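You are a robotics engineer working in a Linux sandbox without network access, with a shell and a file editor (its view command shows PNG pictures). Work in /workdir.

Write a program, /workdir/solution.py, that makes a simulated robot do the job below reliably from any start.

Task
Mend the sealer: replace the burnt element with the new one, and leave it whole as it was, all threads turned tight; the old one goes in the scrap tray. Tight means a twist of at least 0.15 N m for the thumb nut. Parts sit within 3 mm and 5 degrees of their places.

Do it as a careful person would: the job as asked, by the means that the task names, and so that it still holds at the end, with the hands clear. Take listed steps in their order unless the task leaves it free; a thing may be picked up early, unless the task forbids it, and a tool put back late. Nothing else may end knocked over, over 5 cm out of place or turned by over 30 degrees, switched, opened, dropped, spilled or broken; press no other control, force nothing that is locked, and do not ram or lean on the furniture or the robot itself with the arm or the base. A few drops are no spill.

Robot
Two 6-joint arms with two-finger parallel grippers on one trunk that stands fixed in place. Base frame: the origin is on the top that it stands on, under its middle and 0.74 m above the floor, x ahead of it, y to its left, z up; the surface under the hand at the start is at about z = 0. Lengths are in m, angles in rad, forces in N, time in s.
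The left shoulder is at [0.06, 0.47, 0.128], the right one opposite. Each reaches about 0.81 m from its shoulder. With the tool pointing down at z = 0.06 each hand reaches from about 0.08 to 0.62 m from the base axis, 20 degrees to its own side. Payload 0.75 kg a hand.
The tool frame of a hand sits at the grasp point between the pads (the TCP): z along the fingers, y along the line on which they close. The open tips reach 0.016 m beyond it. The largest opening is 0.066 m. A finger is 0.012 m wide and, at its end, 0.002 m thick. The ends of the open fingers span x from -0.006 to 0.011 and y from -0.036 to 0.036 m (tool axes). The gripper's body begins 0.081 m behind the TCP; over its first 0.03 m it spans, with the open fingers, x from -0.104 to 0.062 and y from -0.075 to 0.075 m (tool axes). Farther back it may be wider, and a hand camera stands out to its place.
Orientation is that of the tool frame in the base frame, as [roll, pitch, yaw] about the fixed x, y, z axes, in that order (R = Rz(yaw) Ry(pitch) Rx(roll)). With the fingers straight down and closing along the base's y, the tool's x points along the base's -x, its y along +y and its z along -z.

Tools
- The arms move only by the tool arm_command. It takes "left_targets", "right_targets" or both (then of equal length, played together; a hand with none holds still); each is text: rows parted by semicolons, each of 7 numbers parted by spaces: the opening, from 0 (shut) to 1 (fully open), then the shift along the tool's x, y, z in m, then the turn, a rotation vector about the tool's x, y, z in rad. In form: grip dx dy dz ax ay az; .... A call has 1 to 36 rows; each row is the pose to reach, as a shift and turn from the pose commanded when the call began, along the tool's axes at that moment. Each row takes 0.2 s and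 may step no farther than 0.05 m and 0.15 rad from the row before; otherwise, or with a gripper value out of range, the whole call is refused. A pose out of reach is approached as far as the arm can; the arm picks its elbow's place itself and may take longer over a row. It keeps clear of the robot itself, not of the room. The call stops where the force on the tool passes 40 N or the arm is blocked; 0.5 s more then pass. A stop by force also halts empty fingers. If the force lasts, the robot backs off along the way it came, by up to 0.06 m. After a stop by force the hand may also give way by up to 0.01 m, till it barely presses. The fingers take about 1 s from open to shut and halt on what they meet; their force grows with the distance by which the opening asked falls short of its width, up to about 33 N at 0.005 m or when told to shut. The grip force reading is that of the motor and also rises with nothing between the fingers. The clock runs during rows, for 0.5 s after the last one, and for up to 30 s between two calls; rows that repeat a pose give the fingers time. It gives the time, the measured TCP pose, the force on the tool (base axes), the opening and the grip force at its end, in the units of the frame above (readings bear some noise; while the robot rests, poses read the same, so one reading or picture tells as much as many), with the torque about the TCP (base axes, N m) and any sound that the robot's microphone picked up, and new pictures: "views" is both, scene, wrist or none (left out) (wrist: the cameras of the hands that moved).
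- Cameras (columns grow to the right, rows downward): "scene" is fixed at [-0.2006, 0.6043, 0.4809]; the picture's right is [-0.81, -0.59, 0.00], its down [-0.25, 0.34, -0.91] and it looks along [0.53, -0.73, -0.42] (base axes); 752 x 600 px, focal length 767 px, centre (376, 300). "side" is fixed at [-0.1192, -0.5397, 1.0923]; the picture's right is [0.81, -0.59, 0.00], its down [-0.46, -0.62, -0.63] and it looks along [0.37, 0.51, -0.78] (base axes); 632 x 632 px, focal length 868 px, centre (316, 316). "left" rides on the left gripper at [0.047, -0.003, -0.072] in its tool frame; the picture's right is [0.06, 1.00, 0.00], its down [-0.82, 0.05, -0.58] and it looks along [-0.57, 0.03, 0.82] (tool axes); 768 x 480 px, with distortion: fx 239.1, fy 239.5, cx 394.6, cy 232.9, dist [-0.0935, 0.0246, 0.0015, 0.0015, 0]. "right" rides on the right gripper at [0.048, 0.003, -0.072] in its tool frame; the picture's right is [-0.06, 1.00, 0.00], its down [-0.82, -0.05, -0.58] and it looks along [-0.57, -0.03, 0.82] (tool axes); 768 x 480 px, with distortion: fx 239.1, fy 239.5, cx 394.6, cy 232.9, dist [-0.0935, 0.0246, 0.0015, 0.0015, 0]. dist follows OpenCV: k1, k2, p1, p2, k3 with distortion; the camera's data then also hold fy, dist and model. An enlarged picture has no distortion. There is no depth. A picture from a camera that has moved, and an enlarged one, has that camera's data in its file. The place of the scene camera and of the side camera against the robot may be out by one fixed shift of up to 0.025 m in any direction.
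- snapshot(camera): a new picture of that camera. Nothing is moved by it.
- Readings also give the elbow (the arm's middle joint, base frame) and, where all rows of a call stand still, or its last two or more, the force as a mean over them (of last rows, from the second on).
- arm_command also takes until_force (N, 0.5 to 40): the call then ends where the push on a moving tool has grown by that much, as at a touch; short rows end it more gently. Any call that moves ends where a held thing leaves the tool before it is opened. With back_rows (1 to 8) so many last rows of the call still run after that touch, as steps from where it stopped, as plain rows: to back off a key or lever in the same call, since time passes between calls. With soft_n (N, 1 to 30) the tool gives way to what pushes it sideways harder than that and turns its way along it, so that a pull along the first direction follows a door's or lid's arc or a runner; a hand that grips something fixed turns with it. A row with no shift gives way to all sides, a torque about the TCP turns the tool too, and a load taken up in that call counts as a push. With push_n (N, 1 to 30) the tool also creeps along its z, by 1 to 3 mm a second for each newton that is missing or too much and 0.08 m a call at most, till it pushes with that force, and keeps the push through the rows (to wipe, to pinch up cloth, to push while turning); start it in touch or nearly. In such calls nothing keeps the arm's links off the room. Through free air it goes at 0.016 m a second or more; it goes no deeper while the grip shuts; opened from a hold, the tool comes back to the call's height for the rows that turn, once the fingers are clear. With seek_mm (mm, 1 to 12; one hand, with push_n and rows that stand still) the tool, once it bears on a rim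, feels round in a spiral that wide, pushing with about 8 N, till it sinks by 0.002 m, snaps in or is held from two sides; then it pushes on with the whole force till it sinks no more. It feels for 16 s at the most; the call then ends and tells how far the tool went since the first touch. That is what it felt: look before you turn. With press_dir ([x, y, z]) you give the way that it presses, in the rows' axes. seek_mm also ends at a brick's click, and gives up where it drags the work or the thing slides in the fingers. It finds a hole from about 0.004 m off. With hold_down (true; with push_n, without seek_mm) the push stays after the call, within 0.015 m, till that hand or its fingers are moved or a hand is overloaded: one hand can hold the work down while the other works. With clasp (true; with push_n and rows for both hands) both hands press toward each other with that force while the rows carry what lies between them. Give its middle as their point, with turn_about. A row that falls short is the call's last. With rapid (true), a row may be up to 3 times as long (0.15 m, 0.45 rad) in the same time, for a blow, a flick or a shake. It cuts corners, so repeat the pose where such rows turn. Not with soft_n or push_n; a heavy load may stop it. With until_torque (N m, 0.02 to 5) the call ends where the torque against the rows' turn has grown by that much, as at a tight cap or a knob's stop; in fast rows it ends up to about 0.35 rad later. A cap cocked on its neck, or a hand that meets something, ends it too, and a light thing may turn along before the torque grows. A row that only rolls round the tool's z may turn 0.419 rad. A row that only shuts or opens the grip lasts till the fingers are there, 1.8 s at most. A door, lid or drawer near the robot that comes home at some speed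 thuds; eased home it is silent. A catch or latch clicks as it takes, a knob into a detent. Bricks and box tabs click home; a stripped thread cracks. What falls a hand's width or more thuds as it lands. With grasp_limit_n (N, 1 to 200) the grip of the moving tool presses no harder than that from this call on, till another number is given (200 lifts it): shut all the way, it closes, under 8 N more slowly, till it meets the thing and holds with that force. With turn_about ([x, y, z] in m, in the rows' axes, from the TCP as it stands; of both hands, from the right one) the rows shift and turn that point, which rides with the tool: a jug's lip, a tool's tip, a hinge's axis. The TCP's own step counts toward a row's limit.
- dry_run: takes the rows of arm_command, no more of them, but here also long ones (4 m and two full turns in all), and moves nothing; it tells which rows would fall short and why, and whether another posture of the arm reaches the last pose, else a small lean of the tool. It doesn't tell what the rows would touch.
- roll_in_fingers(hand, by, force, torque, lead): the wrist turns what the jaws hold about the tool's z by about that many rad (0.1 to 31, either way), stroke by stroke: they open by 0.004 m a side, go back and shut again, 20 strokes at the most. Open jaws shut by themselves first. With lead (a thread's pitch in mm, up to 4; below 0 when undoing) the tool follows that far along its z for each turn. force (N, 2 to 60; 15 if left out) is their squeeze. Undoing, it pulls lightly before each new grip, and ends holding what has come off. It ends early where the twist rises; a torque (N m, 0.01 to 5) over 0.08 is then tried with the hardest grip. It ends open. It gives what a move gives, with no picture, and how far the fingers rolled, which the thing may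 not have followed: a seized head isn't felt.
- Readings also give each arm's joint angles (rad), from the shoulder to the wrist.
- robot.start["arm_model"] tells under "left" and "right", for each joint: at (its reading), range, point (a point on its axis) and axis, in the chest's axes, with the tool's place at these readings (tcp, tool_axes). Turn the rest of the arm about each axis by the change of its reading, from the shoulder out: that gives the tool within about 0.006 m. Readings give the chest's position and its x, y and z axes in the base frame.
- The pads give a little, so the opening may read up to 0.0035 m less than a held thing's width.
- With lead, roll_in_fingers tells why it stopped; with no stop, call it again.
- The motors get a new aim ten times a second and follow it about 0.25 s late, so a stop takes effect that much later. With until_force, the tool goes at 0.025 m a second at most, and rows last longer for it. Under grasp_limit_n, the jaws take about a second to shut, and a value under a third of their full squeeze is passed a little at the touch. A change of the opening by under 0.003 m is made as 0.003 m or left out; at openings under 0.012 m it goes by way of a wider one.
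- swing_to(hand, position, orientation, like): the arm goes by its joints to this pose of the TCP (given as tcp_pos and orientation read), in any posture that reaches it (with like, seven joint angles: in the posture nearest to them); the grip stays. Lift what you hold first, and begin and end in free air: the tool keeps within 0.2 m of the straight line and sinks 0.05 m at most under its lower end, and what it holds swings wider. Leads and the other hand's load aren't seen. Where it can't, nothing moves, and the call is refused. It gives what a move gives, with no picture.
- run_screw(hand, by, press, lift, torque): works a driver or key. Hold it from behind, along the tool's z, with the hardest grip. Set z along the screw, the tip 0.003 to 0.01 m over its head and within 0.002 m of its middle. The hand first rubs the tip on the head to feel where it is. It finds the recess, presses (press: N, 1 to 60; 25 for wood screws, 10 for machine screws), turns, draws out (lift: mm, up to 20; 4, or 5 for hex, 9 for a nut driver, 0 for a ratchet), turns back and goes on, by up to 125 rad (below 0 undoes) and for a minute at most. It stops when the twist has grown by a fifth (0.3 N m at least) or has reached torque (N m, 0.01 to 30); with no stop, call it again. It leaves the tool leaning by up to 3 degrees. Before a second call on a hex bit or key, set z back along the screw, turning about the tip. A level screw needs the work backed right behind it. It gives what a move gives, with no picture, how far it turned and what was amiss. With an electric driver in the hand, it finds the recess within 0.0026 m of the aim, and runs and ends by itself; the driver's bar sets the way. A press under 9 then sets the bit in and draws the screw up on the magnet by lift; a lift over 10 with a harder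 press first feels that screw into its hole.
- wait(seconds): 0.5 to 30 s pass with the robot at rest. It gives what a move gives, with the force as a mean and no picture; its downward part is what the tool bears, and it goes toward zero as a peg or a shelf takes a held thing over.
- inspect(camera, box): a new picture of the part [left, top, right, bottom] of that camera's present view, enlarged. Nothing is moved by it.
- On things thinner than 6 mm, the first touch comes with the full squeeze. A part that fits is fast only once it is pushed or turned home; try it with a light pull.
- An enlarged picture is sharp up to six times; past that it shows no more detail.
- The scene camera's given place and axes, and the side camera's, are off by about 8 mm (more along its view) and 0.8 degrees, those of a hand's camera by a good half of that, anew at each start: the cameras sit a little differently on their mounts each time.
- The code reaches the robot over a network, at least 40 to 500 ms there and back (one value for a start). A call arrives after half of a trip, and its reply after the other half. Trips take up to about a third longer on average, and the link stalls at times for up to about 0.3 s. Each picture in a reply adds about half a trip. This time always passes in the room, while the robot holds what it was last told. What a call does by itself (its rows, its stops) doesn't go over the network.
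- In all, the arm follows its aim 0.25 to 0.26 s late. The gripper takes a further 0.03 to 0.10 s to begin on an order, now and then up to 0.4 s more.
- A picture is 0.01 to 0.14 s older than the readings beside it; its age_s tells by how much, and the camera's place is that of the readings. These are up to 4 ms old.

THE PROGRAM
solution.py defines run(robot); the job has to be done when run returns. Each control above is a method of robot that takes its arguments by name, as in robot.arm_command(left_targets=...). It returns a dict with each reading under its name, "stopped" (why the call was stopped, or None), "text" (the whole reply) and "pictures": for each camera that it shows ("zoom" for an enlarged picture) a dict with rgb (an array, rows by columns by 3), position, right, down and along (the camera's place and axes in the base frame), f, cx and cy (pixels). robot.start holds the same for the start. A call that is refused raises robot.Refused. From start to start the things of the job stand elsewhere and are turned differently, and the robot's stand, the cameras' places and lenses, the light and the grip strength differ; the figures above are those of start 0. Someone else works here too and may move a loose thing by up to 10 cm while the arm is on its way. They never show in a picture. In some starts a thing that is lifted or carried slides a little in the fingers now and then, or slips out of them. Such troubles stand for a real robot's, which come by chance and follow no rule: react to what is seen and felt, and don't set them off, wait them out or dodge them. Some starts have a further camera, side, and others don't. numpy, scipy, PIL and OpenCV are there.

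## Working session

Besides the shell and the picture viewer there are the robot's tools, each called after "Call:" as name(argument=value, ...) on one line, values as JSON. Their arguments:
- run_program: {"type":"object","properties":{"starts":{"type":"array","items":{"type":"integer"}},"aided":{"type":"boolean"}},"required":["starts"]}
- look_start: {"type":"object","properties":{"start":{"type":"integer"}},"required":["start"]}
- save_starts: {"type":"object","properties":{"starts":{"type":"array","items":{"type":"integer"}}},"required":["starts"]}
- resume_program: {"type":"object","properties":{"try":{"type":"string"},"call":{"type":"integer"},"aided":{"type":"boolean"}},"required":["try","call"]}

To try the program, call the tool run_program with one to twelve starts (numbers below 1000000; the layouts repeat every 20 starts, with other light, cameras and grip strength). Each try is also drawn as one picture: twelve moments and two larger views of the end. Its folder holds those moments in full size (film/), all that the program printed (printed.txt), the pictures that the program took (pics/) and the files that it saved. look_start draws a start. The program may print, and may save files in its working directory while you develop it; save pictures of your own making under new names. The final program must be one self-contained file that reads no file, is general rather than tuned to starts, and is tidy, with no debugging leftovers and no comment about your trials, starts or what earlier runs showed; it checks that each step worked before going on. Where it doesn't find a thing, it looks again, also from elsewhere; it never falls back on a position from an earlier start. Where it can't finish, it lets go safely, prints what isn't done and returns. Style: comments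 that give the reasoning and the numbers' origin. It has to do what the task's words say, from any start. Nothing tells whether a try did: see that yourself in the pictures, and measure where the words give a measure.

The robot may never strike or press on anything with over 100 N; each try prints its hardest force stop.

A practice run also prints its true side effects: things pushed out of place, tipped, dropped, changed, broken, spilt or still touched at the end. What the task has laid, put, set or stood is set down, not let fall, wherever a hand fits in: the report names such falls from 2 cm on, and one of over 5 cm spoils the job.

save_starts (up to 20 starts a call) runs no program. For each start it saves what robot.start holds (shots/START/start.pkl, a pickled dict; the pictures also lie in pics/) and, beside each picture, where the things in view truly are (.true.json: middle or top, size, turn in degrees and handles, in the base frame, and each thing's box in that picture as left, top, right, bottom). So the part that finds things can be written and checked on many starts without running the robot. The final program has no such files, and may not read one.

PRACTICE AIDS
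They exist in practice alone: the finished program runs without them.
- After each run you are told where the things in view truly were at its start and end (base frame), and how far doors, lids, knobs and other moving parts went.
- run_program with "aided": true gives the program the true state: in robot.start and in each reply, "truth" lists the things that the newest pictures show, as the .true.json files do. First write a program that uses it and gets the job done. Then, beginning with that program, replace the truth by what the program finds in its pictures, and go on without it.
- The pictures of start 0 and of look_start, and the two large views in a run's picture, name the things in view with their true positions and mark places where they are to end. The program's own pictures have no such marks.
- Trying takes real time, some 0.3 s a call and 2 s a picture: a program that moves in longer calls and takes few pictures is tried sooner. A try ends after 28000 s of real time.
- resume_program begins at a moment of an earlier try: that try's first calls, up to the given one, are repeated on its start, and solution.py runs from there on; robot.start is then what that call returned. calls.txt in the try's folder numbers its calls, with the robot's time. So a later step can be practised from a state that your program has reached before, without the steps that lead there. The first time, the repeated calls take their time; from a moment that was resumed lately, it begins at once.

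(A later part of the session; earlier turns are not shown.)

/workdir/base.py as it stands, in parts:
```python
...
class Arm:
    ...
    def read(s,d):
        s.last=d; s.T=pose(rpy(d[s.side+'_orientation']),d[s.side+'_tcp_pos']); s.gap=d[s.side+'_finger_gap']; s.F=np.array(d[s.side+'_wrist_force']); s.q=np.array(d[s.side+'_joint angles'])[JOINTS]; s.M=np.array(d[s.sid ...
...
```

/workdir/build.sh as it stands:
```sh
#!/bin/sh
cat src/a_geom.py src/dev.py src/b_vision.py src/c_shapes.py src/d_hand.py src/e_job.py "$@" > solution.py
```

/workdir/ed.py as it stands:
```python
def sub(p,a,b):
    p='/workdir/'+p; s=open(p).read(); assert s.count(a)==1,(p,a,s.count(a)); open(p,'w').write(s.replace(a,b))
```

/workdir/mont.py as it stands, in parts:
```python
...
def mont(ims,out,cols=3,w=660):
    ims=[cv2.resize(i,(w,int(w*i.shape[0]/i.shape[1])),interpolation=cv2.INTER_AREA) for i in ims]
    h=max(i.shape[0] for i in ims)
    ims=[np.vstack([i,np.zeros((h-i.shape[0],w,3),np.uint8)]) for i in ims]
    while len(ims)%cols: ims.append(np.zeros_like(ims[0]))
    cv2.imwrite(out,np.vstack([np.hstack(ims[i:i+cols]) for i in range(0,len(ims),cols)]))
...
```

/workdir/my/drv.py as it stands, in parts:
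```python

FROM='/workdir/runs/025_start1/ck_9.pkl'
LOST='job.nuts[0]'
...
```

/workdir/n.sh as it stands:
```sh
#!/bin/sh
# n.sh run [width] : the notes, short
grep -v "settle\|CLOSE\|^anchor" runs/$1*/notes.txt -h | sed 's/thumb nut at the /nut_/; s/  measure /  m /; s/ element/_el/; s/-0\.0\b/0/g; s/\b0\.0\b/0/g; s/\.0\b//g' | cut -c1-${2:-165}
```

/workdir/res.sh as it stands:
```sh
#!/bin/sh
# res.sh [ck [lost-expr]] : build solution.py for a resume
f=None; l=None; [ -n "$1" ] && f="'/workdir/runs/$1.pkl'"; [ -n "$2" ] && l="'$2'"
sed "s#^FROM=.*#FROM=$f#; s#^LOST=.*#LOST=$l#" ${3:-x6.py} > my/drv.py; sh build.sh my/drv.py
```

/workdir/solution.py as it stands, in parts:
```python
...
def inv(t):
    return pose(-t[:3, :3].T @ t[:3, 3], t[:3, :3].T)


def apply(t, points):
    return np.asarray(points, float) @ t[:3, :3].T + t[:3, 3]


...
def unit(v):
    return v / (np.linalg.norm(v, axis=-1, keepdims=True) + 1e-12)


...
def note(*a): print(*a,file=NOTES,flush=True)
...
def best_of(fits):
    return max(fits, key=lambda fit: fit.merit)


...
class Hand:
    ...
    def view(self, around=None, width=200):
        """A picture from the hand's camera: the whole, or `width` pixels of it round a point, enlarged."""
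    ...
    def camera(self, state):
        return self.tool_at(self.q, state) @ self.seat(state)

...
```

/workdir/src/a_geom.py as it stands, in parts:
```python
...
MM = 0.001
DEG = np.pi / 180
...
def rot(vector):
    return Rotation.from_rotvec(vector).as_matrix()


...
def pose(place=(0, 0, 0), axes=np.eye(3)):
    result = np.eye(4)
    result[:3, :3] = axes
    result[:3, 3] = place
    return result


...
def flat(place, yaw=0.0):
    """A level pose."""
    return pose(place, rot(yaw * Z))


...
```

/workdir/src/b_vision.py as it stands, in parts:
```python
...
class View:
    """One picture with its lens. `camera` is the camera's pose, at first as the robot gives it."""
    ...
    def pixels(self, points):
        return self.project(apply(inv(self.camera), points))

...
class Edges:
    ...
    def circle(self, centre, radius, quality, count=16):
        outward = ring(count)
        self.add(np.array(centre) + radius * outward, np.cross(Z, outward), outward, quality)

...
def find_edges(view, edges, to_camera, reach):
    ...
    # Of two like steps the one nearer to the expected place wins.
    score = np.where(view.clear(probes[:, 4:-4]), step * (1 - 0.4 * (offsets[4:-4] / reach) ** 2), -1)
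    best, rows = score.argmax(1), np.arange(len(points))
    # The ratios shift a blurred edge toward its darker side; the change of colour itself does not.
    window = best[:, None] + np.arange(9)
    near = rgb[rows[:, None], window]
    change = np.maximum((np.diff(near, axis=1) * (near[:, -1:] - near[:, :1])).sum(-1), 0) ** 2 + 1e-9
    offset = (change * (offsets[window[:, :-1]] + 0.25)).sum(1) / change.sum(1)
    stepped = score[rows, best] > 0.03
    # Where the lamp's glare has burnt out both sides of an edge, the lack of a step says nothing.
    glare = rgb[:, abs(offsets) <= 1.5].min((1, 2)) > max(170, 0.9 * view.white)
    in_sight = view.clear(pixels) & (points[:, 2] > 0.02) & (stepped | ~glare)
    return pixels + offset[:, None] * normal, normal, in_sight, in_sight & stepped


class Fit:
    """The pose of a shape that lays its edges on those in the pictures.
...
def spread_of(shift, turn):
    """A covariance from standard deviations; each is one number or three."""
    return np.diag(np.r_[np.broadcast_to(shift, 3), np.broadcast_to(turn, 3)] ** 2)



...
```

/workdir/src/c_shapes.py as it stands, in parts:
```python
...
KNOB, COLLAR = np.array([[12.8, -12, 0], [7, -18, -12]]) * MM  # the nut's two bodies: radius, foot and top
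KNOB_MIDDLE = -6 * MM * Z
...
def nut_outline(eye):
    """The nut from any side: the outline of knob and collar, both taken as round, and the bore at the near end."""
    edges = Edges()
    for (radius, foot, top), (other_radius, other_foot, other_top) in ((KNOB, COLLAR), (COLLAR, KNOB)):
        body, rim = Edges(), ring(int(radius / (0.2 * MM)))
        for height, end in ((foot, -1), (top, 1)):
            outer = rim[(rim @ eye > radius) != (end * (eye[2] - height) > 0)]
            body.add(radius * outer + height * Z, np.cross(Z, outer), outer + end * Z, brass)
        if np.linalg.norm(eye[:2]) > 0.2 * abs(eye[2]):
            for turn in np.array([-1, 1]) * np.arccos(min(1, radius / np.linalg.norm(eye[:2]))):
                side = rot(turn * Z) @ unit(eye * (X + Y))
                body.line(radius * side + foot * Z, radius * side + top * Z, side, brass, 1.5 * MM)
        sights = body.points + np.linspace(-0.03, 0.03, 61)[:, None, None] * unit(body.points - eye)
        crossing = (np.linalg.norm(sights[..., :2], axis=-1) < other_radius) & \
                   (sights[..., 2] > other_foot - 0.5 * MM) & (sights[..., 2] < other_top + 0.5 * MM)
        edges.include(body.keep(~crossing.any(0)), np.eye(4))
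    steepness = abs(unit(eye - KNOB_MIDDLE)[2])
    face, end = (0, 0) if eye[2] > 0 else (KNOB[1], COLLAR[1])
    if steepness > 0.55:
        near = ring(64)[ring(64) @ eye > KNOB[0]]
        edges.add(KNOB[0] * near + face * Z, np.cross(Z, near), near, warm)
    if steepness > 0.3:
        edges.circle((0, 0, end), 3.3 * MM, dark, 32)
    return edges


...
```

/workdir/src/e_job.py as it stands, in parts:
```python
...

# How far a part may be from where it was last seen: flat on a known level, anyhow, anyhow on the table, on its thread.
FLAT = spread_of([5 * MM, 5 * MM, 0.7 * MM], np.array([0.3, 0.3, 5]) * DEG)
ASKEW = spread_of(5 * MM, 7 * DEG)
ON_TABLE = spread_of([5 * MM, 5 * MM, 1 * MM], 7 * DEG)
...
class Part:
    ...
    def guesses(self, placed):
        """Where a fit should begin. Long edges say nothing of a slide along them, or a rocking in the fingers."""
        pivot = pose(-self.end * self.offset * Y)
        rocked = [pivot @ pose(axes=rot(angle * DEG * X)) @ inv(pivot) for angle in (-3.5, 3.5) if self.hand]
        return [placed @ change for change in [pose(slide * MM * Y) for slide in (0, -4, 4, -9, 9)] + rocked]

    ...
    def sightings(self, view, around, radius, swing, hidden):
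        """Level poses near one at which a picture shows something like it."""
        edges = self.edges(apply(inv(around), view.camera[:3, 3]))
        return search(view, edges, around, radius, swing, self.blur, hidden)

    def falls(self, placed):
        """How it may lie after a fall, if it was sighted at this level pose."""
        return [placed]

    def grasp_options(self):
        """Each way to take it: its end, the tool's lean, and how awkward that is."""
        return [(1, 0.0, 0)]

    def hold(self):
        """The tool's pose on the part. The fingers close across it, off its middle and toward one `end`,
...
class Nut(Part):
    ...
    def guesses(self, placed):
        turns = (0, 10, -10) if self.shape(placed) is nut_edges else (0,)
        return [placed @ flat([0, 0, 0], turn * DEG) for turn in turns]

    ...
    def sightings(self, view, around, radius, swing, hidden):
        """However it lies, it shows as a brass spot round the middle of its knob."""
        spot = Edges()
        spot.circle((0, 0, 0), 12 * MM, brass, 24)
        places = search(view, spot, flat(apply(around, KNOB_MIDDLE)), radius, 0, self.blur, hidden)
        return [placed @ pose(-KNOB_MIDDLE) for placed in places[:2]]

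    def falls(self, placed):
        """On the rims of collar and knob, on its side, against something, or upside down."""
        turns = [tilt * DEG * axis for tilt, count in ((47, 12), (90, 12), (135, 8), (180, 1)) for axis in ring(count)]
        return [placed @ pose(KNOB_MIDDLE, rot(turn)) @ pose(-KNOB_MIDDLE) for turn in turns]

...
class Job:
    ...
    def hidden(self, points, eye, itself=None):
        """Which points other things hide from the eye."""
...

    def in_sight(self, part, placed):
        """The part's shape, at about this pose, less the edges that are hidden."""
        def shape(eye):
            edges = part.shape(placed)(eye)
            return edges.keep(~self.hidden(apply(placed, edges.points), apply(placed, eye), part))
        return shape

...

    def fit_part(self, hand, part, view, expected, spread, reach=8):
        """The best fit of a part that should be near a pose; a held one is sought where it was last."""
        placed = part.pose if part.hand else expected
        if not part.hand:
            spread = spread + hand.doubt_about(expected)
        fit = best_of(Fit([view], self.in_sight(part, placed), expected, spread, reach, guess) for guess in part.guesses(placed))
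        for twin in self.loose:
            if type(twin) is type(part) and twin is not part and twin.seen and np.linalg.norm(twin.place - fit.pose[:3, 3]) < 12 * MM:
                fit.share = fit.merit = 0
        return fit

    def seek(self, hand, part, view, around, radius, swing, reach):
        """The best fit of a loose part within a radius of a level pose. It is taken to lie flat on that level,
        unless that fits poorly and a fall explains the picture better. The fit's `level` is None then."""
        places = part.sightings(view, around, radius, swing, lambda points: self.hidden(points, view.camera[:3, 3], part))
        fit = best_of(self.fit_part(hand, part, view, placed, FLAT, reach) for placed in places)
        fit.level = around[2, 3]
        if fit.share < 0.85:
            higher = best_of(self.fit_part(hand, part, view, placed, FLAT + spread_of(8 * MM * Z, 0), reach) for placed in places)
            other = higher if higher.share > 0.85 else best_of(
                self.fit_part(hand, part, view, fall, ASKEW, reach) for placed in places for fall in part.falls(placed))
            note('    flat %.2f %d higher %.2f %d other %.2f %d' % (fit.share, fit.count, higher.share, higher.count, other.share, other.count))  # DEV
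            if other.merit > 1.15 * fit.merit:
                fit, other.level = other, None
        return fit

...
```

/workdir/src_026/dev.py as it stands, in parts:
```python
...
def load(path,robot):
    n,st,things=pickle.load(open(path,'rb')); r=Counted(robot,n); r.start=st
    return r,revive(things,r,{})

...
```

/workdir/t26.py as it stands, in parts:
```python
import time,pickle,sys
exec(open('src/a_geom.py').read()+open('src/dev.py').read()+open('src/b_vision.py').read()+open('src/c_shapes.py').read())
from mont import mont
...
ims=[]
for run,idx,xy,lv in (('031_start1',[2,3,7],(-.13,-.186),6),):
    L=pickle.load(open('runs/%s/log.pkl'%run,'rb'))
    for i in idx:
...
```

View /workdir/my/m.png

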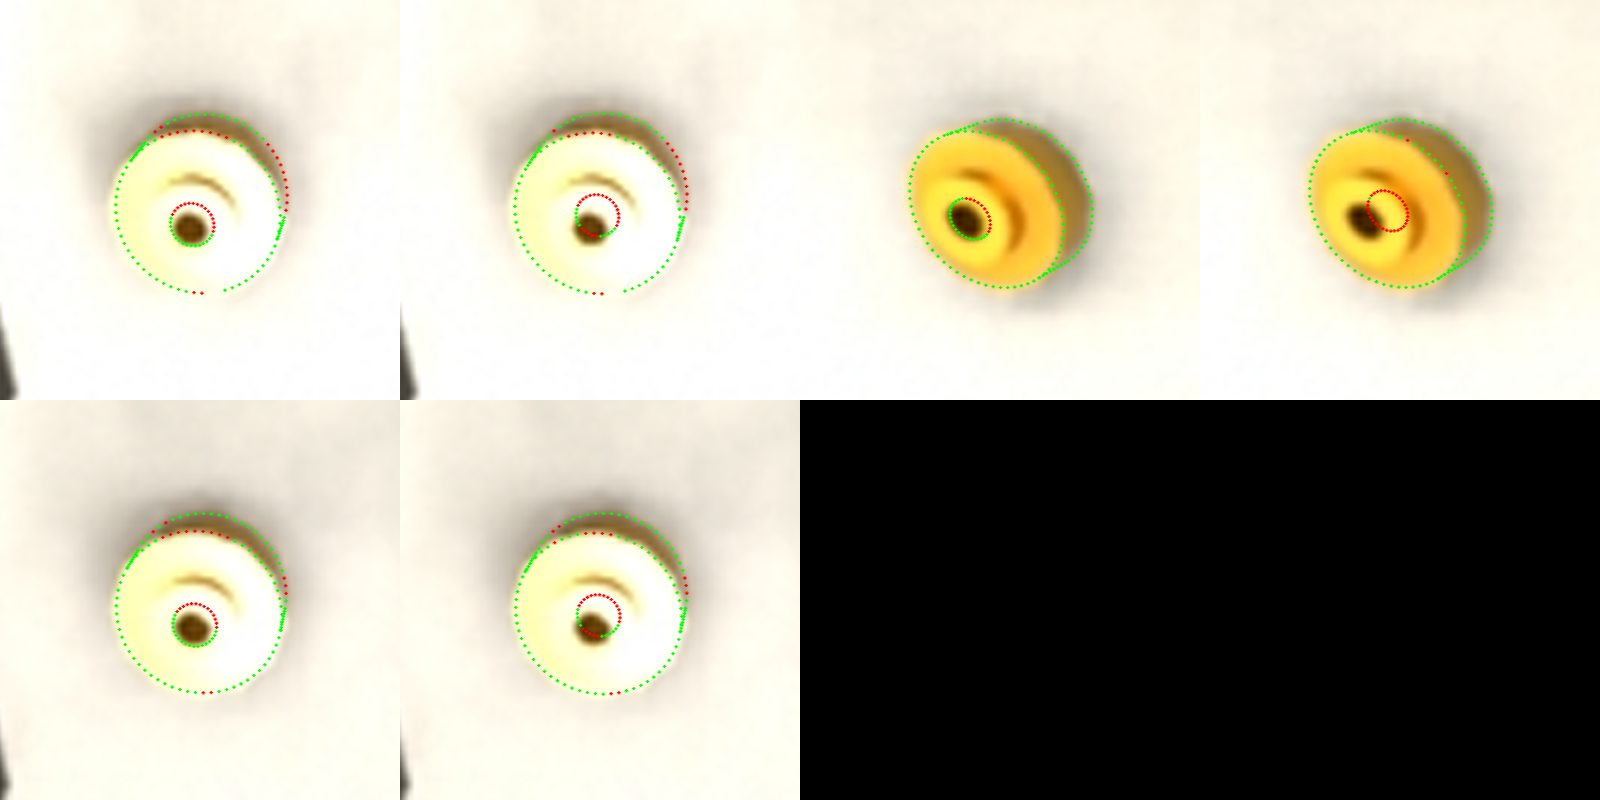

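```bash
cd /workdir; grep -n "measure thumb\|MISS thumb" runs/025_start1/notes.txt | awk '{print $1,$8,$9,$10,$11,$12,$13}' | tr '\n' ';' | cut -c1-2500; echo; cat > t27.py <<'EOF'
import time,pickle,sys
src=open('src/a_geom.py').read()+open('src/dev.py').read()+open('src/b_vision.py').read()+open('src/c_shapes.py').read()
for R in ('3.3','2.8'):
  exec(src.replace("edges.circle((0, 0, end), 3.3 * MM, dark, 32)","edges.circle((0, 0, end), %s * MM, dark, 32)"%R))
  print('R',R)
  for run,idx,xy,lv in (('031_start1',[1,2,3,4,7,8],(-.129,-.188),7),('025_start1',None,(-.118,-.14),12),('025_start1',None,(-.168,-.14),12)):
    L=pickle.load(open('runs/%s/log.pkl'%run,'rb')); out=[]
    for i in idx or [i for i,l in enumerate(L) if 'nut' in l[0] and l[2]['tool'][0,3]<-.09 and l[2]['gap']>.028 and abs(l[2]['tool'][0,3]-xy[0])<.02][:7]:
        v=View(L[i][1]); v.camera=L[i][2]['camera']; v.close=True
        p=flat([*xy,lv*MM]); fs=[]
        for a in (np.eye(3),rot(np.pi*X)):
            fs.append(Fit([v],nut_outline,p@pose(axes=a)@pose(-KNOB_MIDDLE),spread_of(5*MM,7*DEG),8))
        out.append('%d: up %.2f/%d dn %.2f/%d'%(i,fs[0].share,fs[0].merit,fs[1].share,fs[1].merit))
    print(run,' | '.join(out))
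EOF
python t27.py
```

```text
16: 0.74 56 [-34.0 -70.0 78.7][0.0 -0.0;18: 0.94 90 [-34.1 -70.0 79.1][-0.0 0.1;20: 0.99 89 [-34.2 -70.0 79.1][-0.0 0.0;26: 0.93 89 [-34.0 -70.0 80.2][-0.2 -0.0;31: 0.93 89 [-34.0 -70.0 81.0][-0.1 -0.0;36: 0.96 92 [-34.0 -70.0 81.8][-0.1 0.0;42: 0.96 92 [-34.0 -70.0 82.4][-0.2 -0.0;47: 1.00 96 [-34.0 -70.0 83.2][-0.1 0.0;54: 0.99 95 [-34.0 -70.0 84.1][-0.1 0.0;61: 1.00 96 [-34.0 -70.0 84.6][-0.1 0.1;66: 0.99 95 [-34.0 -70.0 85.1][-0.0 0.0;76: 1.00 96 [-34.0 -70.0 85.0][-0.0 0.0;84: 0.89 55 [-35.2 -71.7 92.0][-0.6 1.5;86: 0.84 56 [-35.3 -71.7 107.7][-0.6 1.6;88: 0.94 61 [-115.9 -142.3 127.7][-0.3 0.6;90: 1.00 66 [-118.2 -141.0 48.7][0.0 0.3;93: 1.00 96 [-117.4 -144.3 18.1][-0.0 -0.0;97: 0.98 94 [-33.9 70.0 79.0][-0.0 -0.0;99: 1.00 96 [-34.0 70.0 79.3][-0.0 -0.0;102: 1.00 93 [-34.0 70.0 79.2][-0.0 -0.0;108: 0.92 88 [-34.0 70.0 79.7][-0.1 0.1;115: 0.93 89 [-34.0 70.0 80.4][-0.1 0.1;119: 0.95 91 [-34.0 70.0 81.1][-0.1 0.0;124: 0.96 92 [-34.0 70.0 81.9][-0.2 0.1;128: 1.00 96 [-34.0 70.0 82.7][-0.0 0.1;134: 1.00 96 [-34.0 70.0 83.2][-0.0 0.0;138: 0.99 95 [-34.0 70.0 84.1][-0.0 0.1;143: 1.00 96 [-34.0 70.0 84.5][-0.0 0.1;148: 0.99 95 [-34.0 70.0 84.4][-0.0 0.0;154: 0.95 58 [-34.4 68.4 91.6][-1.4 0.5;156: 0.93 56 [-34.6 67.9 105.1][-1.7 0.7;158: 0.97 66 [-169.5 -142.0 124.7][-0.6 0.4;160: 1.00 68 [-168.2 -141.2 46.2][-0.3 0.5;163: 0.76 73 [-166.5 -143.9 18.1][0.0 -0.0;274: 0.70 67 [-165.6 -143.9 18.1][0.0 -0.0;276: 0.89 85 [-165.9 -143.9 18.1][-0.0 -0.0;280: 1.00 96 [-166.1 -143.9 18.0][-0.0 0.0;285: 1.00 66 [-165.5 -142.9 34.6][0.3 0.3;287: 0.94 62 [-35.8 69.5 132.5][-0.4 -0.2;290: 0.94 62 [-35.7 69.6 132.5][-0.3 -0.2;292: 0.91 60 [-34.5 69.3 95.4][0.2 -0.9;300: 0.85 56 [-34.1 70.9 94.0][0.6 -1.2;306: 0.88 58 [-33.7 70.7 95.1][0.5 -1.4;309: 1.00 66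 [-34.4 69.5 85.0][0.1 -0.4;314: 1.00 96 [-34.0 70.0 85.2][0.0 -0.1;320: 1.00 96 [-34.0 70.0 84.6][0.1 -0.1;326: 1.00 96 [-34.0 70.0 83.6][0.1 -0.2;331: 0.98 94 [-34.0 70.0 83.0][-0.0 -0.0;338: 0.98 89 [-34.0 70.0 82.0][0.0 -0.2;345: 0.97 93 [-34.0 70.0 81.4][0.0 -0.1;350: 0.94 90 [-34.0 70.0 80.7][-0.0 -0.2;356: 0.97 93 [-34.1 70.0 79.0][0.0 0.1;359: 0.97 93 [-34.0 70.0 78.9][-0.0 0.0;363: 1.00 96 [-117.1 -144.3 18.0][-0.0 0.0;365: 1.00 96 [-117.4 -144.2 18.1][0.0 -0.0;368: 1.00 96 [-117.5 -144.4 18.1][0.0 -0.0;373: 1.00 67 [-117.5 -143.6 35.6][-0.0 -0.2;386: 0.54 52 [-128.5 -188.7 17.8][-0.1 0.0;397: 0.53 51 [-128.8 -188.7 17.9][-0.1 -0.0;408: 0.53 51 [-128.4 -188.8 17.7][-0.1 -0.0;419: 0.53 51 [-128.3 -188.4 17.8][-0

R 3.3
031_start1 1: up 0.77/51 dn 0.81/54 | 2: up 0.71/69 dn 0.73/73 | 3: up 0.79/88 dn 0.92/121 | 4: up 0.89/83 dn 0.86/71 | 7: up 0.77/82 dn 0.76/81 | 8: up 0.79/41 dn 0.80/41Traceback (most recent call last):
  File "/workdir/t27.py", line 8, in <module>
    for i in idx or [i for i,l in enumerate(L) if 'nut' in l[0] and l[2]['tool'][0,3]<-.09 and l[2]['gap']>.028 and abs(l[2]['tool'][0,3]-xy[0])<.02][:7]:
                                                                    ~~~~^^^^^^^^
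KeyError: 'tool'
```

```bash
cd /workdir; sed -i "s/if 'nut' in l\[0\] and/if 'nut' in l[0] and 'tool' in l[2] and/" t27.py; python t27.py
```

```text
R 3.3
031_start1 1: up 0.77/51 dn 0.81/54 | 2: up 0.71/69 dn 0.73/73 | 3: up 0.79/88 dn 0.92/121 | 4: up 0.89/83 dn 0.86/71 | 7: up 0.77/82 dn 0.76/81 | 8: up 0.79/41 dn 0.80/41
025_start1 18: up 1.00/113 dn 1.00/104 | 91: up 0.94/101 dn 0.98/111 | 92: up 0.85/99 dn 0.70/65 | 93: up 0.81/90 dn 0.37/19 | 98: up 0.00/0 dn 0.00/0 | 99: up 0.61/10 dn 0.63/10 | 103: up 0.00/0 dn 0.00/0
025_start1 35: up 0.91/87 dn 0.87/83 | 72: up 0.78/70 dn 0.73/62 | 73: up 0.79/87 dn 0.63/55 | 74: up 0.80/88 dn 0.61/51 | 97: up 0.00/0 dn 0.00/0 | 102: up 0.00/0 dn 0.00/0 | 107: up 0.00/0 dn 0.00/0
R 2.8
031_start1 1: up 0.76/55 dn 0.99/86 | 2: up 0.71/69 dn 0.88/107 | 3: up 0.77/85 dn 1.00/142 | 4: up 0.94/95 dn 1.00/109 | 7: up 0.75/79 dn 0.92/118 | 8: up 0.82/45 dn 0.97/63
025_start1 18: up 1.00/109 dn 1.00/105 | 91: up 0.98/107 dn 0.97/108 | 92: up 0.83/95 dn 0.62/44 | 93: up 0.74/75 dn 0.60/50 | 98: up 0.00/0 dn 0.00/0 | 99: up 0.61/10 dn 0.63/10 | 103: up 0.00/0 dn 0.00/0
025_start1 35: up 0.96/102 dn 0.94/95 | 72: up 0.90/89 dn 0.93/95 | 73: up 0.79/86 dn 0.67/52 | 74: up 0.74/76 dn 0.60/50 | 97: up 0.00/0 dn 0.00/0 | 102: up 0.00/0 dn 0.00/0 | 107: up 0.00/0 dn 0.00/0
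```

```bash
cd /workdir; cat > /tmp/e1.py <<'EOF'
from ed import sub
sub('src/c_shapes.py','''    face, end = (0, 0) if eye[2] > 0 else (KNOB[1], COLLAR[1])
''','''    face, end, bore = (0, 0, 3.3 * MM) if eye[2] > 0 else (KNOB[1], COLLAR[1], 2.7 * MM)
''')
sub('src/c_shapes.py','''edges.circle((0, 0, end), 3.3 * MM, dark, 32)''','''edges.circle((0, 0, end), bore, dark, 32)''')
sub('src/e_job.py','''    def in_sight(self, part, placed):
        """The part's shape, at about this pose, less the edges that are hidden."""
        def shape(eye):
            edges = part.shape(placed)(eye)
''','''    def in_sight(self, part, placed, whole=None):
        """The part's shape, at about this pose, less the edges that are hidden."""
        def shape(eye):
            edges = (whole or part.shape(placed))(eye)
''')
sub('src/e_job.py','''expected, spread, reach=8):
        """The best fit of a part that''','''expected, spread, reach=8, shape=None):
        """The best fit of a part that''')
sub('src/e_job.py','''        fit = best_of(Fit([view], self.in_sight(part, placed), expected, spread, reach, guess) for guess in part.guesses(placed))
''','''        shape = self.in_sight(part, placed, shape)
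        fit = best_of(Fit([view], shape, expected, spread, reach, guess) for guess in part.guesses(placed))
''')
sub('src/e_job.py','''        places = part.sightings(view, around, radius, swing, lambda points: self.hidden(points, view.camera[:3, 3], part))
        fit = best_of(self.fit_part(hand, part, view, placed, FLAT, reach) for placed in places)
        fit.level = around[2, 3]
        if fit.share < 0.85:
            higher = best_of(self.fit_part(hand, part, view, placed, FLAT + spread_of(8 * MM * Z, 0), reach) for placed in places)
            other = higher if higher.share > 0.85 else best_of(
                self.fit_part(hand, part, view, fall, ASKEW, reach) for placed in places for fall in part.falls(placed))
            note('    flat %.2f %d higher %.2f %d other %.2f %d' % (fit.share, fit.count, higher.share, higher.count, other.share, other.count))  # DEV
''','''        def best(poses, spread, shape=None):
            return best_of(self.fit_part(hand, part, view, placed, spread, reach, shape) for placed in poses)

        places = part.sightings(view, around, radius, swing, lambda points: self.hidden(points, view.camera[:3, 3], part))
        fit = best(places, FLAT)
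        fit.level = around[2, 3]
        if fit.share < 0.85:
            other = best(places, LEVEL)
            if other.share < 0.85:
                fallen = best([fall for placed in places for fall in part.falls(placed)], ASKEW)
                note('    flat %.2f %d level %.2f %d fallen %.2f %d' % (fit.share, fit.count, other.share, other.count, fallen.share, fallen.count))  # DEV
                if fallen.merit > 1.15 * best(places, LEVEL, part.shape(fallen.pose)).merit:
                    other = fallen
''')
sub('src/e_job.py','''# How far a part may be from where it was last seen: flat on a known level, anyhow, anyhow on the table, on its thread.''',
'''# How far a part may be from where it was last seen: flat on a known level, flat at any height, anyhow,
# anyhow on the table, and on its thread.''')
sub('src/e_job.py','''ASKEW = spread_of''','''LEVEL = FLAT + spread_of(8 * MM * Z, 0)
ASKEW = spread_of''')
EOF
PYTHONPATH=. python /tmp/e1.py; ./res.sh 025_start1/ck_9 'job.nuts[0]'; python -c "import ast;ast.parse(open('solution.py').read())"
```

```text
(no output)
```

Call:
resume_program(try="025_start1", call=398, aided=true)

```text
start 1: the program ran to its end; ended at 1333 s after 234 calls; force stops 0; side effects: none; picture: runs/032_start1/film.png
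truly, at the start (base frame, m): new element middle [0.436, -0.189, 0.021], turned -59.0 degrees; element cover middle [0.278, -0.065, 0.067], turned -90.0 degrees; thumb nut middle [0.263, 0.005, 0.07], turned -90.0 degrees; thumb nut middle [0.263, -0.135, 0.07], turned -90.0 degrees; burnt element middle [0.297, -0.065, 0.069], turned -90.0 degrees; scrap top [0.327, 0.175, 0.004], turned -90.0 degrees; spare sealer arm middle [0.297, -0.35, 0.25], turned to 125.0 degrees (shut 0.0, open 125.0); spare sealer middle [0.291, -0.09, 0.056], turned -90.0 degrees; element rest middle [0.436, -0.189, 0.008], turned -59.0 degrees; scrap tray middle [0.327, 0.175, 0.013], turned -90.0 degrees; leaflet middle [0.621, -0.058, 0.133], turned -86.0 degrees; bottle cap middle [0.237, 0.405, 0.011], turned 90.0 degrees
truly, at the end (base frame, m): new element middle [0.296, -0.065, 0.069], turned -90.0 degrees; element cover middle [0.279, -0.066, 0.067], turned -91.0 degrees; thumb nut middle [0.263, 0.005, 0.07], turned -174.0 degrees; thumb nut middle [0.263, -0.135, 0.07], turned 60.0 degrees; burnt element middle [0.329, 0.177, 0.009], turned 0.0 degrees; scrap top [0.327, 0.175, 0.004], turned -90.0 degrees; spare sealer arm middle [0.297, -0.35, 0.25], turned to 125.0 degrees (shut 0.0, open 125.0); spare sealer middle [0.291, -0.09, 0.056], turned -90.0 degrees; bottle cap middle [0.237, 0.405, 0.011], turned 90.0 degrees; scrap tray middle [0.327, 0.175, 0.013], turned -90.0 degrees; refill bottle middle [0.327, 0.465, 0.07], turned -168.0 degrees; bottle cap middle [0.237, 0.465, 0.011], turned 90.0 degrees; element rest middle [0.436, -0.189, 0.008], turned -59.0 degrees; refill bottle middle [0.412, 0.465, 0.07], turned -121.0 degrees; bottle cap middle [0.237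, 0.525, 0.011], turned 90.0 degrees; refill bottle middle [0.327, 0.55, 0.07], turned 98.0 degrees
truly, parts that move: spare sealer arm turns from 0 (shut) to 125 (open) degrees: 125 at the start, 125 to 125 on the way, 125 at the end
DONE
```

```bash
cd /workdir; ./n.sh 032 150 | head -60; tail -5 runs/032_start1/calls.txt | cut -c1-200
```

```text
sealer 0.85 245 [-0.6 0 0.2][-0.3 -0.2 -0.2]
look 0 r 0.83 238 moved [0.4 -0.6 -0.6] [-20.5 -38.6 190.5][0 0.7] gap 65.5 
===== screw the nut_hinge back on pic 1
look 1 r 0.88 119 moved [-1 0.7 1.2] [-160.6 -100.5 149.1][-0.1 -0.2] gap 65.5 
    flat 0.45 20 level 0.48 21 fallen 0.64 48
  find nut_hinge [18] 0.64 48 [-121.4 -196.4 8.2][96.8 96 -1.4] ASKEW 
    flat 0.43 41 level 0.42 40 fallen 0.59 54
  find nut_hinge [79] 0.59 54 [-72.5 -144.7 78.7][-0.1 54.9 0] ASKEW 
    flat 0.40 38 level 0.42 40 fallen 0.61 56
  find nut_hinge [88] 0.61 56 [-76.9 -144 86.7][-0.2 57.1 0.1] ASKEW 
look 2 r 0.97 114 moved [0 0.2 0.1] [-171.1 -219.2 149.3][0 -0.3] gap 65.5 
    flat 0.38 19 level 0.43 21 fallen 0.67 80
  find nut_hinge [18] 0.67 80 [-129.4 -192 5.4][134.5 -0.2 -0.4] ASKEW 
    flat 0.31 21 level 0.41 28 fallen 0.48 49
  find nut_hinge [79] 0.48 49 [-139.8 -205.2 64.2][-96.7 -90.9 -9.5] ASKEW 
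    flat 0.29 28 level 0.29 28 fallen 0.56 45
  find nut_hinge [88] 0.56 45 [-142.5 -212.7 86.6][45.1 26.7 0.1] ASKEW 
look 3 r 0.90 198 moved [0.4 0.2 0.5] [-124.6 -38.2 175][0 0.1] gap 65.5 
    flat 0.75 72 level 0.75 72 fallen 1.00 142
  find nut_hinge [18] 1.00 142 [-130 -187.1 1.1][179.6 -6.1 0.9] ASKEW 
grasp right (1, -0.6108652381980153, 0.5) [14.5 26.2]
look 4 r 0.58 25 moved [0 0 0] [-134.3 -181.6 63][16.5 -28.5] gap 41.5 
  m nut_hinge 1.00 110 [-129.1 -187.4 0.4][-179.5 -3.4 0] ASKEW moved [1.4 -0.2 -0.3]  
look 5 r 0.88 22 moved [0 0 0] [-134.2 -182.5 39.1][16.5 -28.4] gap 41.5 
  m nut_hinge 1.00 107 [-129.7 -187.7 0.9][-179.7 -4.6 -0.3] ASKEW moved [-0.4 0 1.8]  
look 6 r 1.00 14 moved [0 0 0] [-134.9 -185.2 17.9][16.2 -28.2] gap 41.5 
  m nut_hinge 1.00 96 [-129.5 -188 0.4][179.8 4.6 2.8] ASKEW moved [0.2 -0.3 -0.2]  
  grasp off by [0 1 0.7][0.5 -0.9 0.1]
  gap [24.8]
look 7 r 0.46 17 moved [0 0 0] [-135.4 -182.1 41.2][16 -27.9] gap 24.8 SEALER AT (0.291, -0.09, -90, 0)
  m nut_hinge 1.00 70 [-132.2 -187.9 26.3][179.7 4.3 0.1] ASKEW moved [-1.5 -0.5 0.9] held [-1.5 0.4 -0.9][0.3 -1.3 0] TRUE [-133 -187] top 43 yaw 170
look 8 r 0.88 120 moved [-1.8 0.1 0.7] [-142.6 -10.6 131.1][-0.3 40.3] gap 24.8 
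  m nut_hinge 0.69 59 [-143.2 6.3 120.7][-100 22.1 22.1] ASKEW moved [-0.4 3.5 -1.1] held [-1.7 0.9 2.7][-0.9 -3.4 0] TRUE [-142 -3] top 142 yaw 104 t
look 9 r 1.00 6 moved [0 0 0] [-140.5 -14.4 51.9][1.8 40.4] gap 24.8 
  m nut_hinge 0.57 42 [-139.6 2.5 41.5][-98.2 26.1 17] ASKEW moved [0.6 0 0] held [-1.1 0.5 2.7][0.8 -0.6 0] TRUE [-140 -6] top 63 yaw 101 tilt 100
  set down [1.8 0.6 -0.9][0.1 0.4 -0.4] [-1.8  0.   6.7]
look 10 r 0.89 196 moved [1 -0.7 0.5] [-123.8 -40.1 175.1][-0.1 0.1] gap 65.8 
    flat 0.47 45 level 0.50 48 fallen 0.98 89
  find nut_hinge [18] 0.98 89 [-142.3 1.9 8.1][-86.5 -2.7 2.4] ASKEW TRUE [-142 -8] top 29 yaw 93 tilt 90
grasp right (0, -0.6108652381980153, 0) [13.9 13.9]
look 11 r 0.38 39 moved [0 0 0] [-143.5 1.2 58.6][1.8 -32.7] gap 41.8 
  m nut_hinge 0.93 86 [-142.8 1.2 13.1][-93.1 -1.1 3.9] ASKEW moved [-0.2 -1.3 2.7]  TRUE [-142 -8] top 29 yaw 93 tilt 90
look 12 r 0.58 21 moved [0 0 0] [-143.3 0.5 41.5][1.9 -32.9] gap 41.8 
  m nut_hinge 0.96 89 [-143 0.9 12.5][-93.2 -1 3.8] ASKEW moved [-0.1 -0.5 -1.4]  TRUE [-142 -8] top 29 yaw 93 tilt 90
look 13 r 0.00 0 moved [0 0 0] [-143.7 0 19][1.8 -33] gap 41.8 
  m nut_hinge 0.95 88 [-142.9 0.9 12.8][-93.8 -0.9 3.7] ASKEW moved [0.1 -0.1 0.2]  TRUE [-142 -8] top 29 yaw 93 tilt 90
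  grasp off by [0.4 1 0.9][0.5 0 -0.3]
  gap [23]
look 14 r 0.64 23 moved [0 0 0] [-145.2 3.7 44.6][2 -32.4] gap 23 
  m nut_hinge 1.00 50 [-145.3 2.5 35.4][-92.6 -1.4 4.4] ASKEW moved [-2.4 -1 -3.1] held [-2.3 3.2 -0.6][0.7 -0.7 0] TRUE [-145 -5] top 55 yaw 92 tilt 
look 15 r 0.85 117 moved [-0.3 -1.8 -1.9] [-140.4 -12.4 127.3][-0.1 40] gap 23 
  m nut_hinge 1.00 51 [-140.4 -3.6 124.3][-14.6 0.6 1.9] ASKEW moved [0.1 0 -0.1] held [-2.2 3.3 -0.7][-0.1 -0.5 0] TRUE [-140 -9] top 129 yaw 22 tilt
look 16 r 1.00 4 moved [0 0 0] [-140.1 -10.4 49.5][-0.1 41] gap 23 
  m nut_hinge 1.00 50 [-140.2 -1.3 46.6][-13.1 0.1 2.2] ASKEW moved [-0.1 0.2 -0.1] held [-2.3 3.5 -0.7][0.1 -0.5 0] TRUE [-140 -7] top 50 yaw 22 tilt
  set down [0.2 -1.5 -2.2][-0.1 -0.5 -0.3] [-0.7  3.   5.2]
look 17 r 0.91 204 moved [-0.1 1.2 -0.5] [-125.4 -37.2 174.4][0.2 0.4] gap 66 
    flat 0.76 73 level 0.79 76 fallen 1.00 104
  find nut_hinge [18] 1.00 104 [-139.2 -8.9 9.9][-173.8 0 -6.5] ASKEW TRUE [-139 -10] top 18 yaw 22 tilt 0
grasp right (1, -0.6108652381980153, 0.5) [14.5 33.9]
look 18 r 0.51 36 moved [0 0 0] [-143.6 -3.2 69][16.6 -28.3] gap 42 
628 1325.2 s arm_command
629 1326.5 s arm_command
630 1328.8 s arm_command
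631 1329.2 s snapshot
632 1332.8 s arm_command
```

View /workdir/runs/032_start1/film.png

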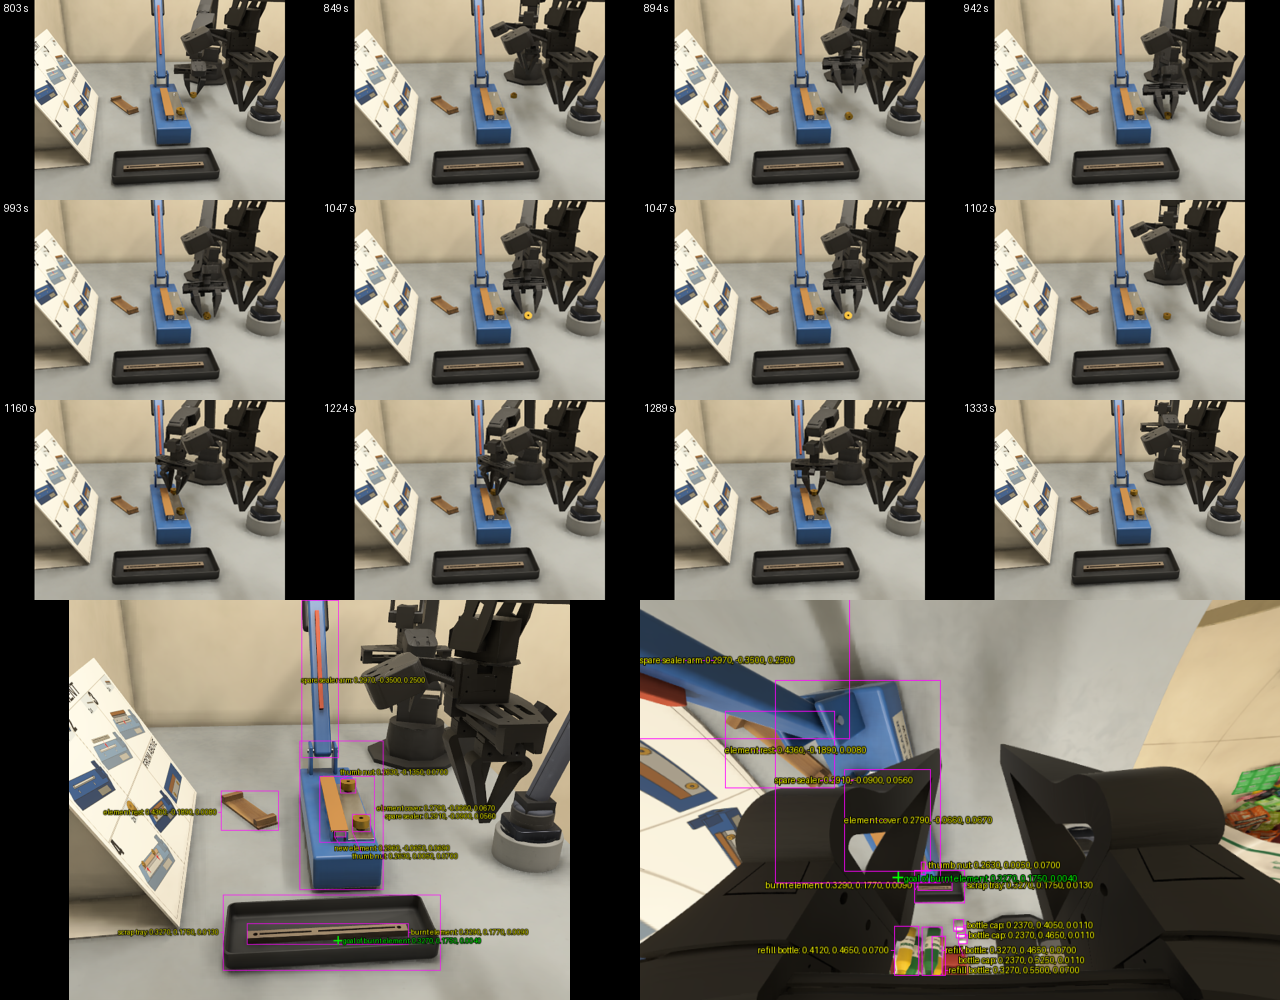

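```bash
cd /workdir; ./n.sh 032 150 | sed -n 61,100p; cat > crop.py <<'EOF'
import pickle,sys,cv2,glob,numpy as np
exec(open('src/a_geom.py').read()+open('src/b_vision.py').read())
from mont import mont
L=pickle.load(open(glob.glob('runs/%s*'%sys.argv[1])[0]+'/log.pkl','rb')); P=np.array(eval(sys.argv[2]))/1000; R=float(sys.argv[3])/1000
ims=[]
for i in map(int,sys.argv[4:]):
    v=View(L[i][1]); v.camera=L[i][2]['camera']
    c=v.pixels(P).astype(int); r=int(R*v.focal[0]/np.linalg.norm(P-v.camera[:3,3])); k=200/r
    im=cv2.copyMakeBorder(v.rgb[:,:,::-1].astype(np.uint8),900,900,900,900,0)[c[1]+900-r:c[1]+900+r,c[0]+900-r:c[0]+900+r]
    im=cv2.resize(im,(400,400),interpolation=cv2.INTER_CUBIC); ims.append(im.copy())
    for Q,I in L[i][2].get('dots',[]):
        for x,o in zip(Q,I): cv2.circle(im,tuple((((x-c+r+.5)*k)*8-4).astype(int)),12,(0,255,0) if o else (0,0,255),-1,cv2.LINE_AA,3)
    ims.append(im)
mont(ims,'my/m.png',4,340)
EOF
python crop.py 032 '-139,-10,12' 30 17 18
```

```text
  m nut_hinge 1.00 96 [-138.5 -9.5 11.7][177.9 -0.4 5.9] ASKEW moved [0.6 -0.6 2.3]  TRUE [-139 -10] top 18 yaw 22 tilt 0
look 19 r 0.93 25 moved [0 0 0] [-143.9 -3.7 48.5][16.4 -28.5] gap 42 
  m nut_hinge 1.00 96 [-138.4 -10.1 10.8][176.1 -0.5 6.7] ASKEW moved [0.1 -0.7 -1]  TRUE [-139 -10] top 18 yaw 22 tilt 0
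look 20 r 0.90 18 moved [0 0 0] [-142.9 -3.6 25.3][16.7 -28.2] gap 42 
  m nut_hinge 1.00 96 [-138.3 -10.3 9.6][175.1 -0.5 6.9] ASKEW moved [0 -0.3 -1.4]  TRUE [-139 -10] top 18 yaw 22 tilt 0
  grasp off by [-0.3 0.4 -0.8][0.4 -0.1 0.3]
  gap [24.8]
look 21 r 0.90 27 moved [-0.4 -1.2 -1] [-143.4 -2.4 48.7][16.5 -28.5] gap 24.8 
  m nut_hinge 1.00 71 [-139.3 -9.5 33.1][174.7 -0.6 7.2] ASKEW moved [-0.4 -0.2 -0.1] held [-0.4 0.2 0.1][-0.1 0.4 0] TRUE [-140 -7] top 43 yaw 21 til
look 22 r 0.88 121 moved [-0.4 0.7 0.6] [-140.5 -10.2 130.5][-0.1 40] gap 24.8 
  m nut_hinge 0.74 54 [-140.8 6.5 119.3][-101.6 27.3 21.7] ASKEW moved [-0.2 2.8 -0.3] held [-0.9 -0.1 2.9][1.8 -2.5 0] TRUE [-140 4] top 136 yaw -40 
look 23 r 1.00 6 moved [0 0 0] [-140.9 -12.8 51][1.2 37.9] gap 24.8 
  m nut_hinge 0.66 48 [-140 3.5 38.9][-103.1 30.8 16.7] ASKEW moved [0.6 0.1 -0.1] held [-0.4 -0.4 3][3.5 0.3 0] TRUE [-140 1] top 56 yaw -33 tilt 77
  set down [0.5 0.8 -1.3][0.1 0.4 -0.5] [-0.4 -0.5  6.2]
look 24 r 0.89 197 moved [1 0.5 0.4] [-123.2 -38.1 174.8][0 0.2] gap 65.8 
    flat 0.55 53 level 0.59 57 fallen 0.96 88
  find nut_hinge [18] 0.96 88 [-136.1 -11 7.1][94.9 1.9 2.2] ASKEW TRUE [-137 -3] top 29 yaw -88 tilt 90
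grasp right (0, 0, 8) [7 16.4]
look 25 r 1.00 24 moved [0 0 0] [-136.5 -7.8 62.8][0.2 -0.1] gap 41.8 
  m nut_hinge 0.87 105 [-136.2 -11.9 12.6][91.6 1.9 1.6] ASKEW moved [0.2 -1.4 4.4]  TRUE [-137 -3] top 29 yaw -88 tilt 90
look 26 r 1.00 6 moved [0 0 0] [-137 -9.6 44.5][0 -0.1] gap 41.8 
  m nut_hinge 0.87 103 [-136.3 -12.2 12.9][91.9 1.8 1.5] ASKEW moved [-0.1 -0.4 0.4]  TRUE [-137 -3] top 29 yaw -88 tilt 90
look 27 r 0.22 5 moved [0 0 0] [-137.3 -10.9 21.1][0 -0.2] gap 41.8 
  m nut_hinge 0.96 115 [-136.2 -12.2 13.1][92 1.7 1.4] ASKEW moved [0.2 0.2 0.5]  TRUE [-137 -3] top 29 yaw -88 tilt 90
  grasp off by [-0.4 -0.4 1.7][-0.2 0.5 0.1]
  gap [23]
look 28 r 1.00 9 moved [0 0 0] [-136.1 -7.9 46.2][0.2 0] gap 23 
  m nut_hinge 0.97 74 [-135.8 -11.7 39][90.9 1.4 1] ASKEW moved [-0.2 -0.1 0.4] held [-0.2 0.4 0.1][-0.7 -0.3 0] TRUE [-137 -2] top 55 yaw -88 tilt 90
look 29 r 0.88 119 moved [-0.9 -0.8 -1.1] [-142.2 -10.2 128.3][-0.5 40.4] gap 23 
  m nut_hinge 0.97 74 [-142.5 -2.7 126][0.3 69.6 165.9] ASKEW moved [0 -0.2 0.1] held [-0.2 0.6 0][-1.2 -0.3 0] TRUE [-142 -8] top 138 yaw 149 tilt 45
look 30 r 1.00 4 moved [0 0 0] [-139 -10.7 47.7][-0.1 40] gap 23 
  m nut_hinge 0.97 74 [-139.3 -3.1 45.3][-0.1 70.4 165.2] ASKEW moved [0 0.1 -0.1] held [-0.2 0.5 0.1][-1.1 -0.2 0] TRUE [-140 -9] top 57 yaw 149 tilt
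  set down [-1 -0.1 -0.1][-0.3 0.3 0] [-1.3 -1.7  5.9]
look 31 r 0.89 196 moved [0.3 0.5 0.6] [-123.9 -38.6 176.1][0.2 0.3] gap 66 
    flat 0.65 62 level 0.65 62 fallen 0.86 124
  find nut_hinge [18] 0.86 124 [-139.9 -0.4 13.7][-44.3 -8.9 -6.2] ASKEW TRUE [-139 -7] top 29 yaw 148 tilt 47
grasp right (0, 0, 0) [15 18.2]
look 32 r 0.79 19 moved [0 0 0] [-140.7 -2.5 64.8][0 0.2] gap 42 
  m nut_hinge 1.00 118 [-139.5 0.2 17.7][-46.6 -3.9 -8.4] ASKEW moved [0.8 0.8 3.9]  TRUE [-139 -7] top 29 yaw 148 tilt 47
look 33 r 1.00 9 moved [0 0 0] [-140.3 -2.6 45][0 0] gap 42 
```

View /workdir/my/m.png

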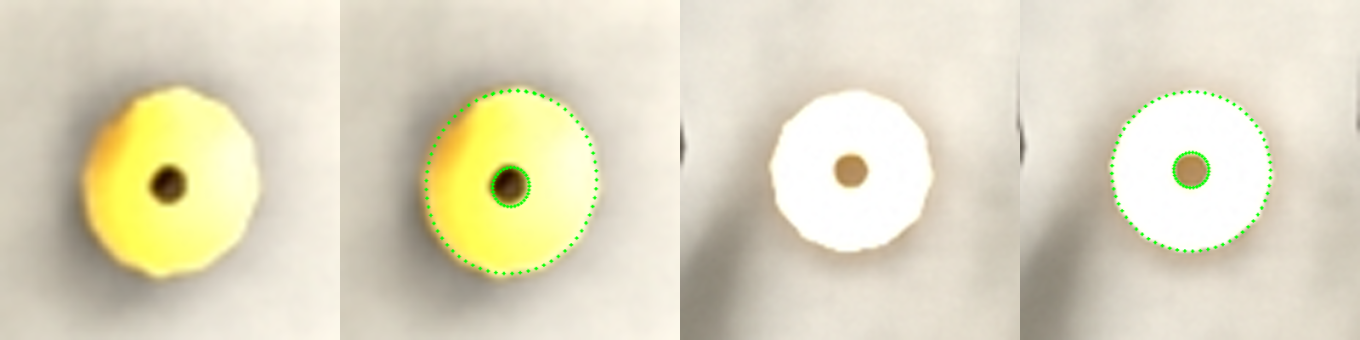

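```bash
cd /workdir; cat > /tmp/e1.py <<'EOF'
from ed import sub
sub('src/b_vision.py','''    stepped = score[rows, best] > 0.03
''','''    offset += 0.6 * ((edges.quality == dark) & (near[:, -1, :2].min(1) > 248))  # glare blooms into a hole by so much
    stepped = score[rows, best] > 0.03
''')
sub('src/e_job.py','''                if fallen.merit > 1.15 * best(places, LEVEL, part.shape(fallen.pose)).merit:
''','''                if not part.looks_upright(apply(inv(fallen.pose), view.camera[:3, 3])) and \\
                        fallen.merit > 1.15 * best(places, LEVEL, part.shape(fallen.pose)).merit:
''')
sub('src/e_job.py','''        return [placed]

''','''        return [placed]

    def looks_upright(self, eye):
        """Whether, seen from this point in its frame, it looks the same as from over its top."""
        return False

''')
sub('src/e_job.py','''    def grasp_options(self):
        """`end` counts''','''    def looks_upright(self, eye):
        return unit(eye)[2] < -np.cos(18 * DEG)

    def grasp_options(self):
        """`end` counts''')
EOF
PYTHONPATH=. python /tmp/e1.py; ./res.sh 026_start7/ck_8 'job.nuts[1]'; python -c "import ast;ast.parse(open('solution.py').read())"
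```

```text
(no output)
```

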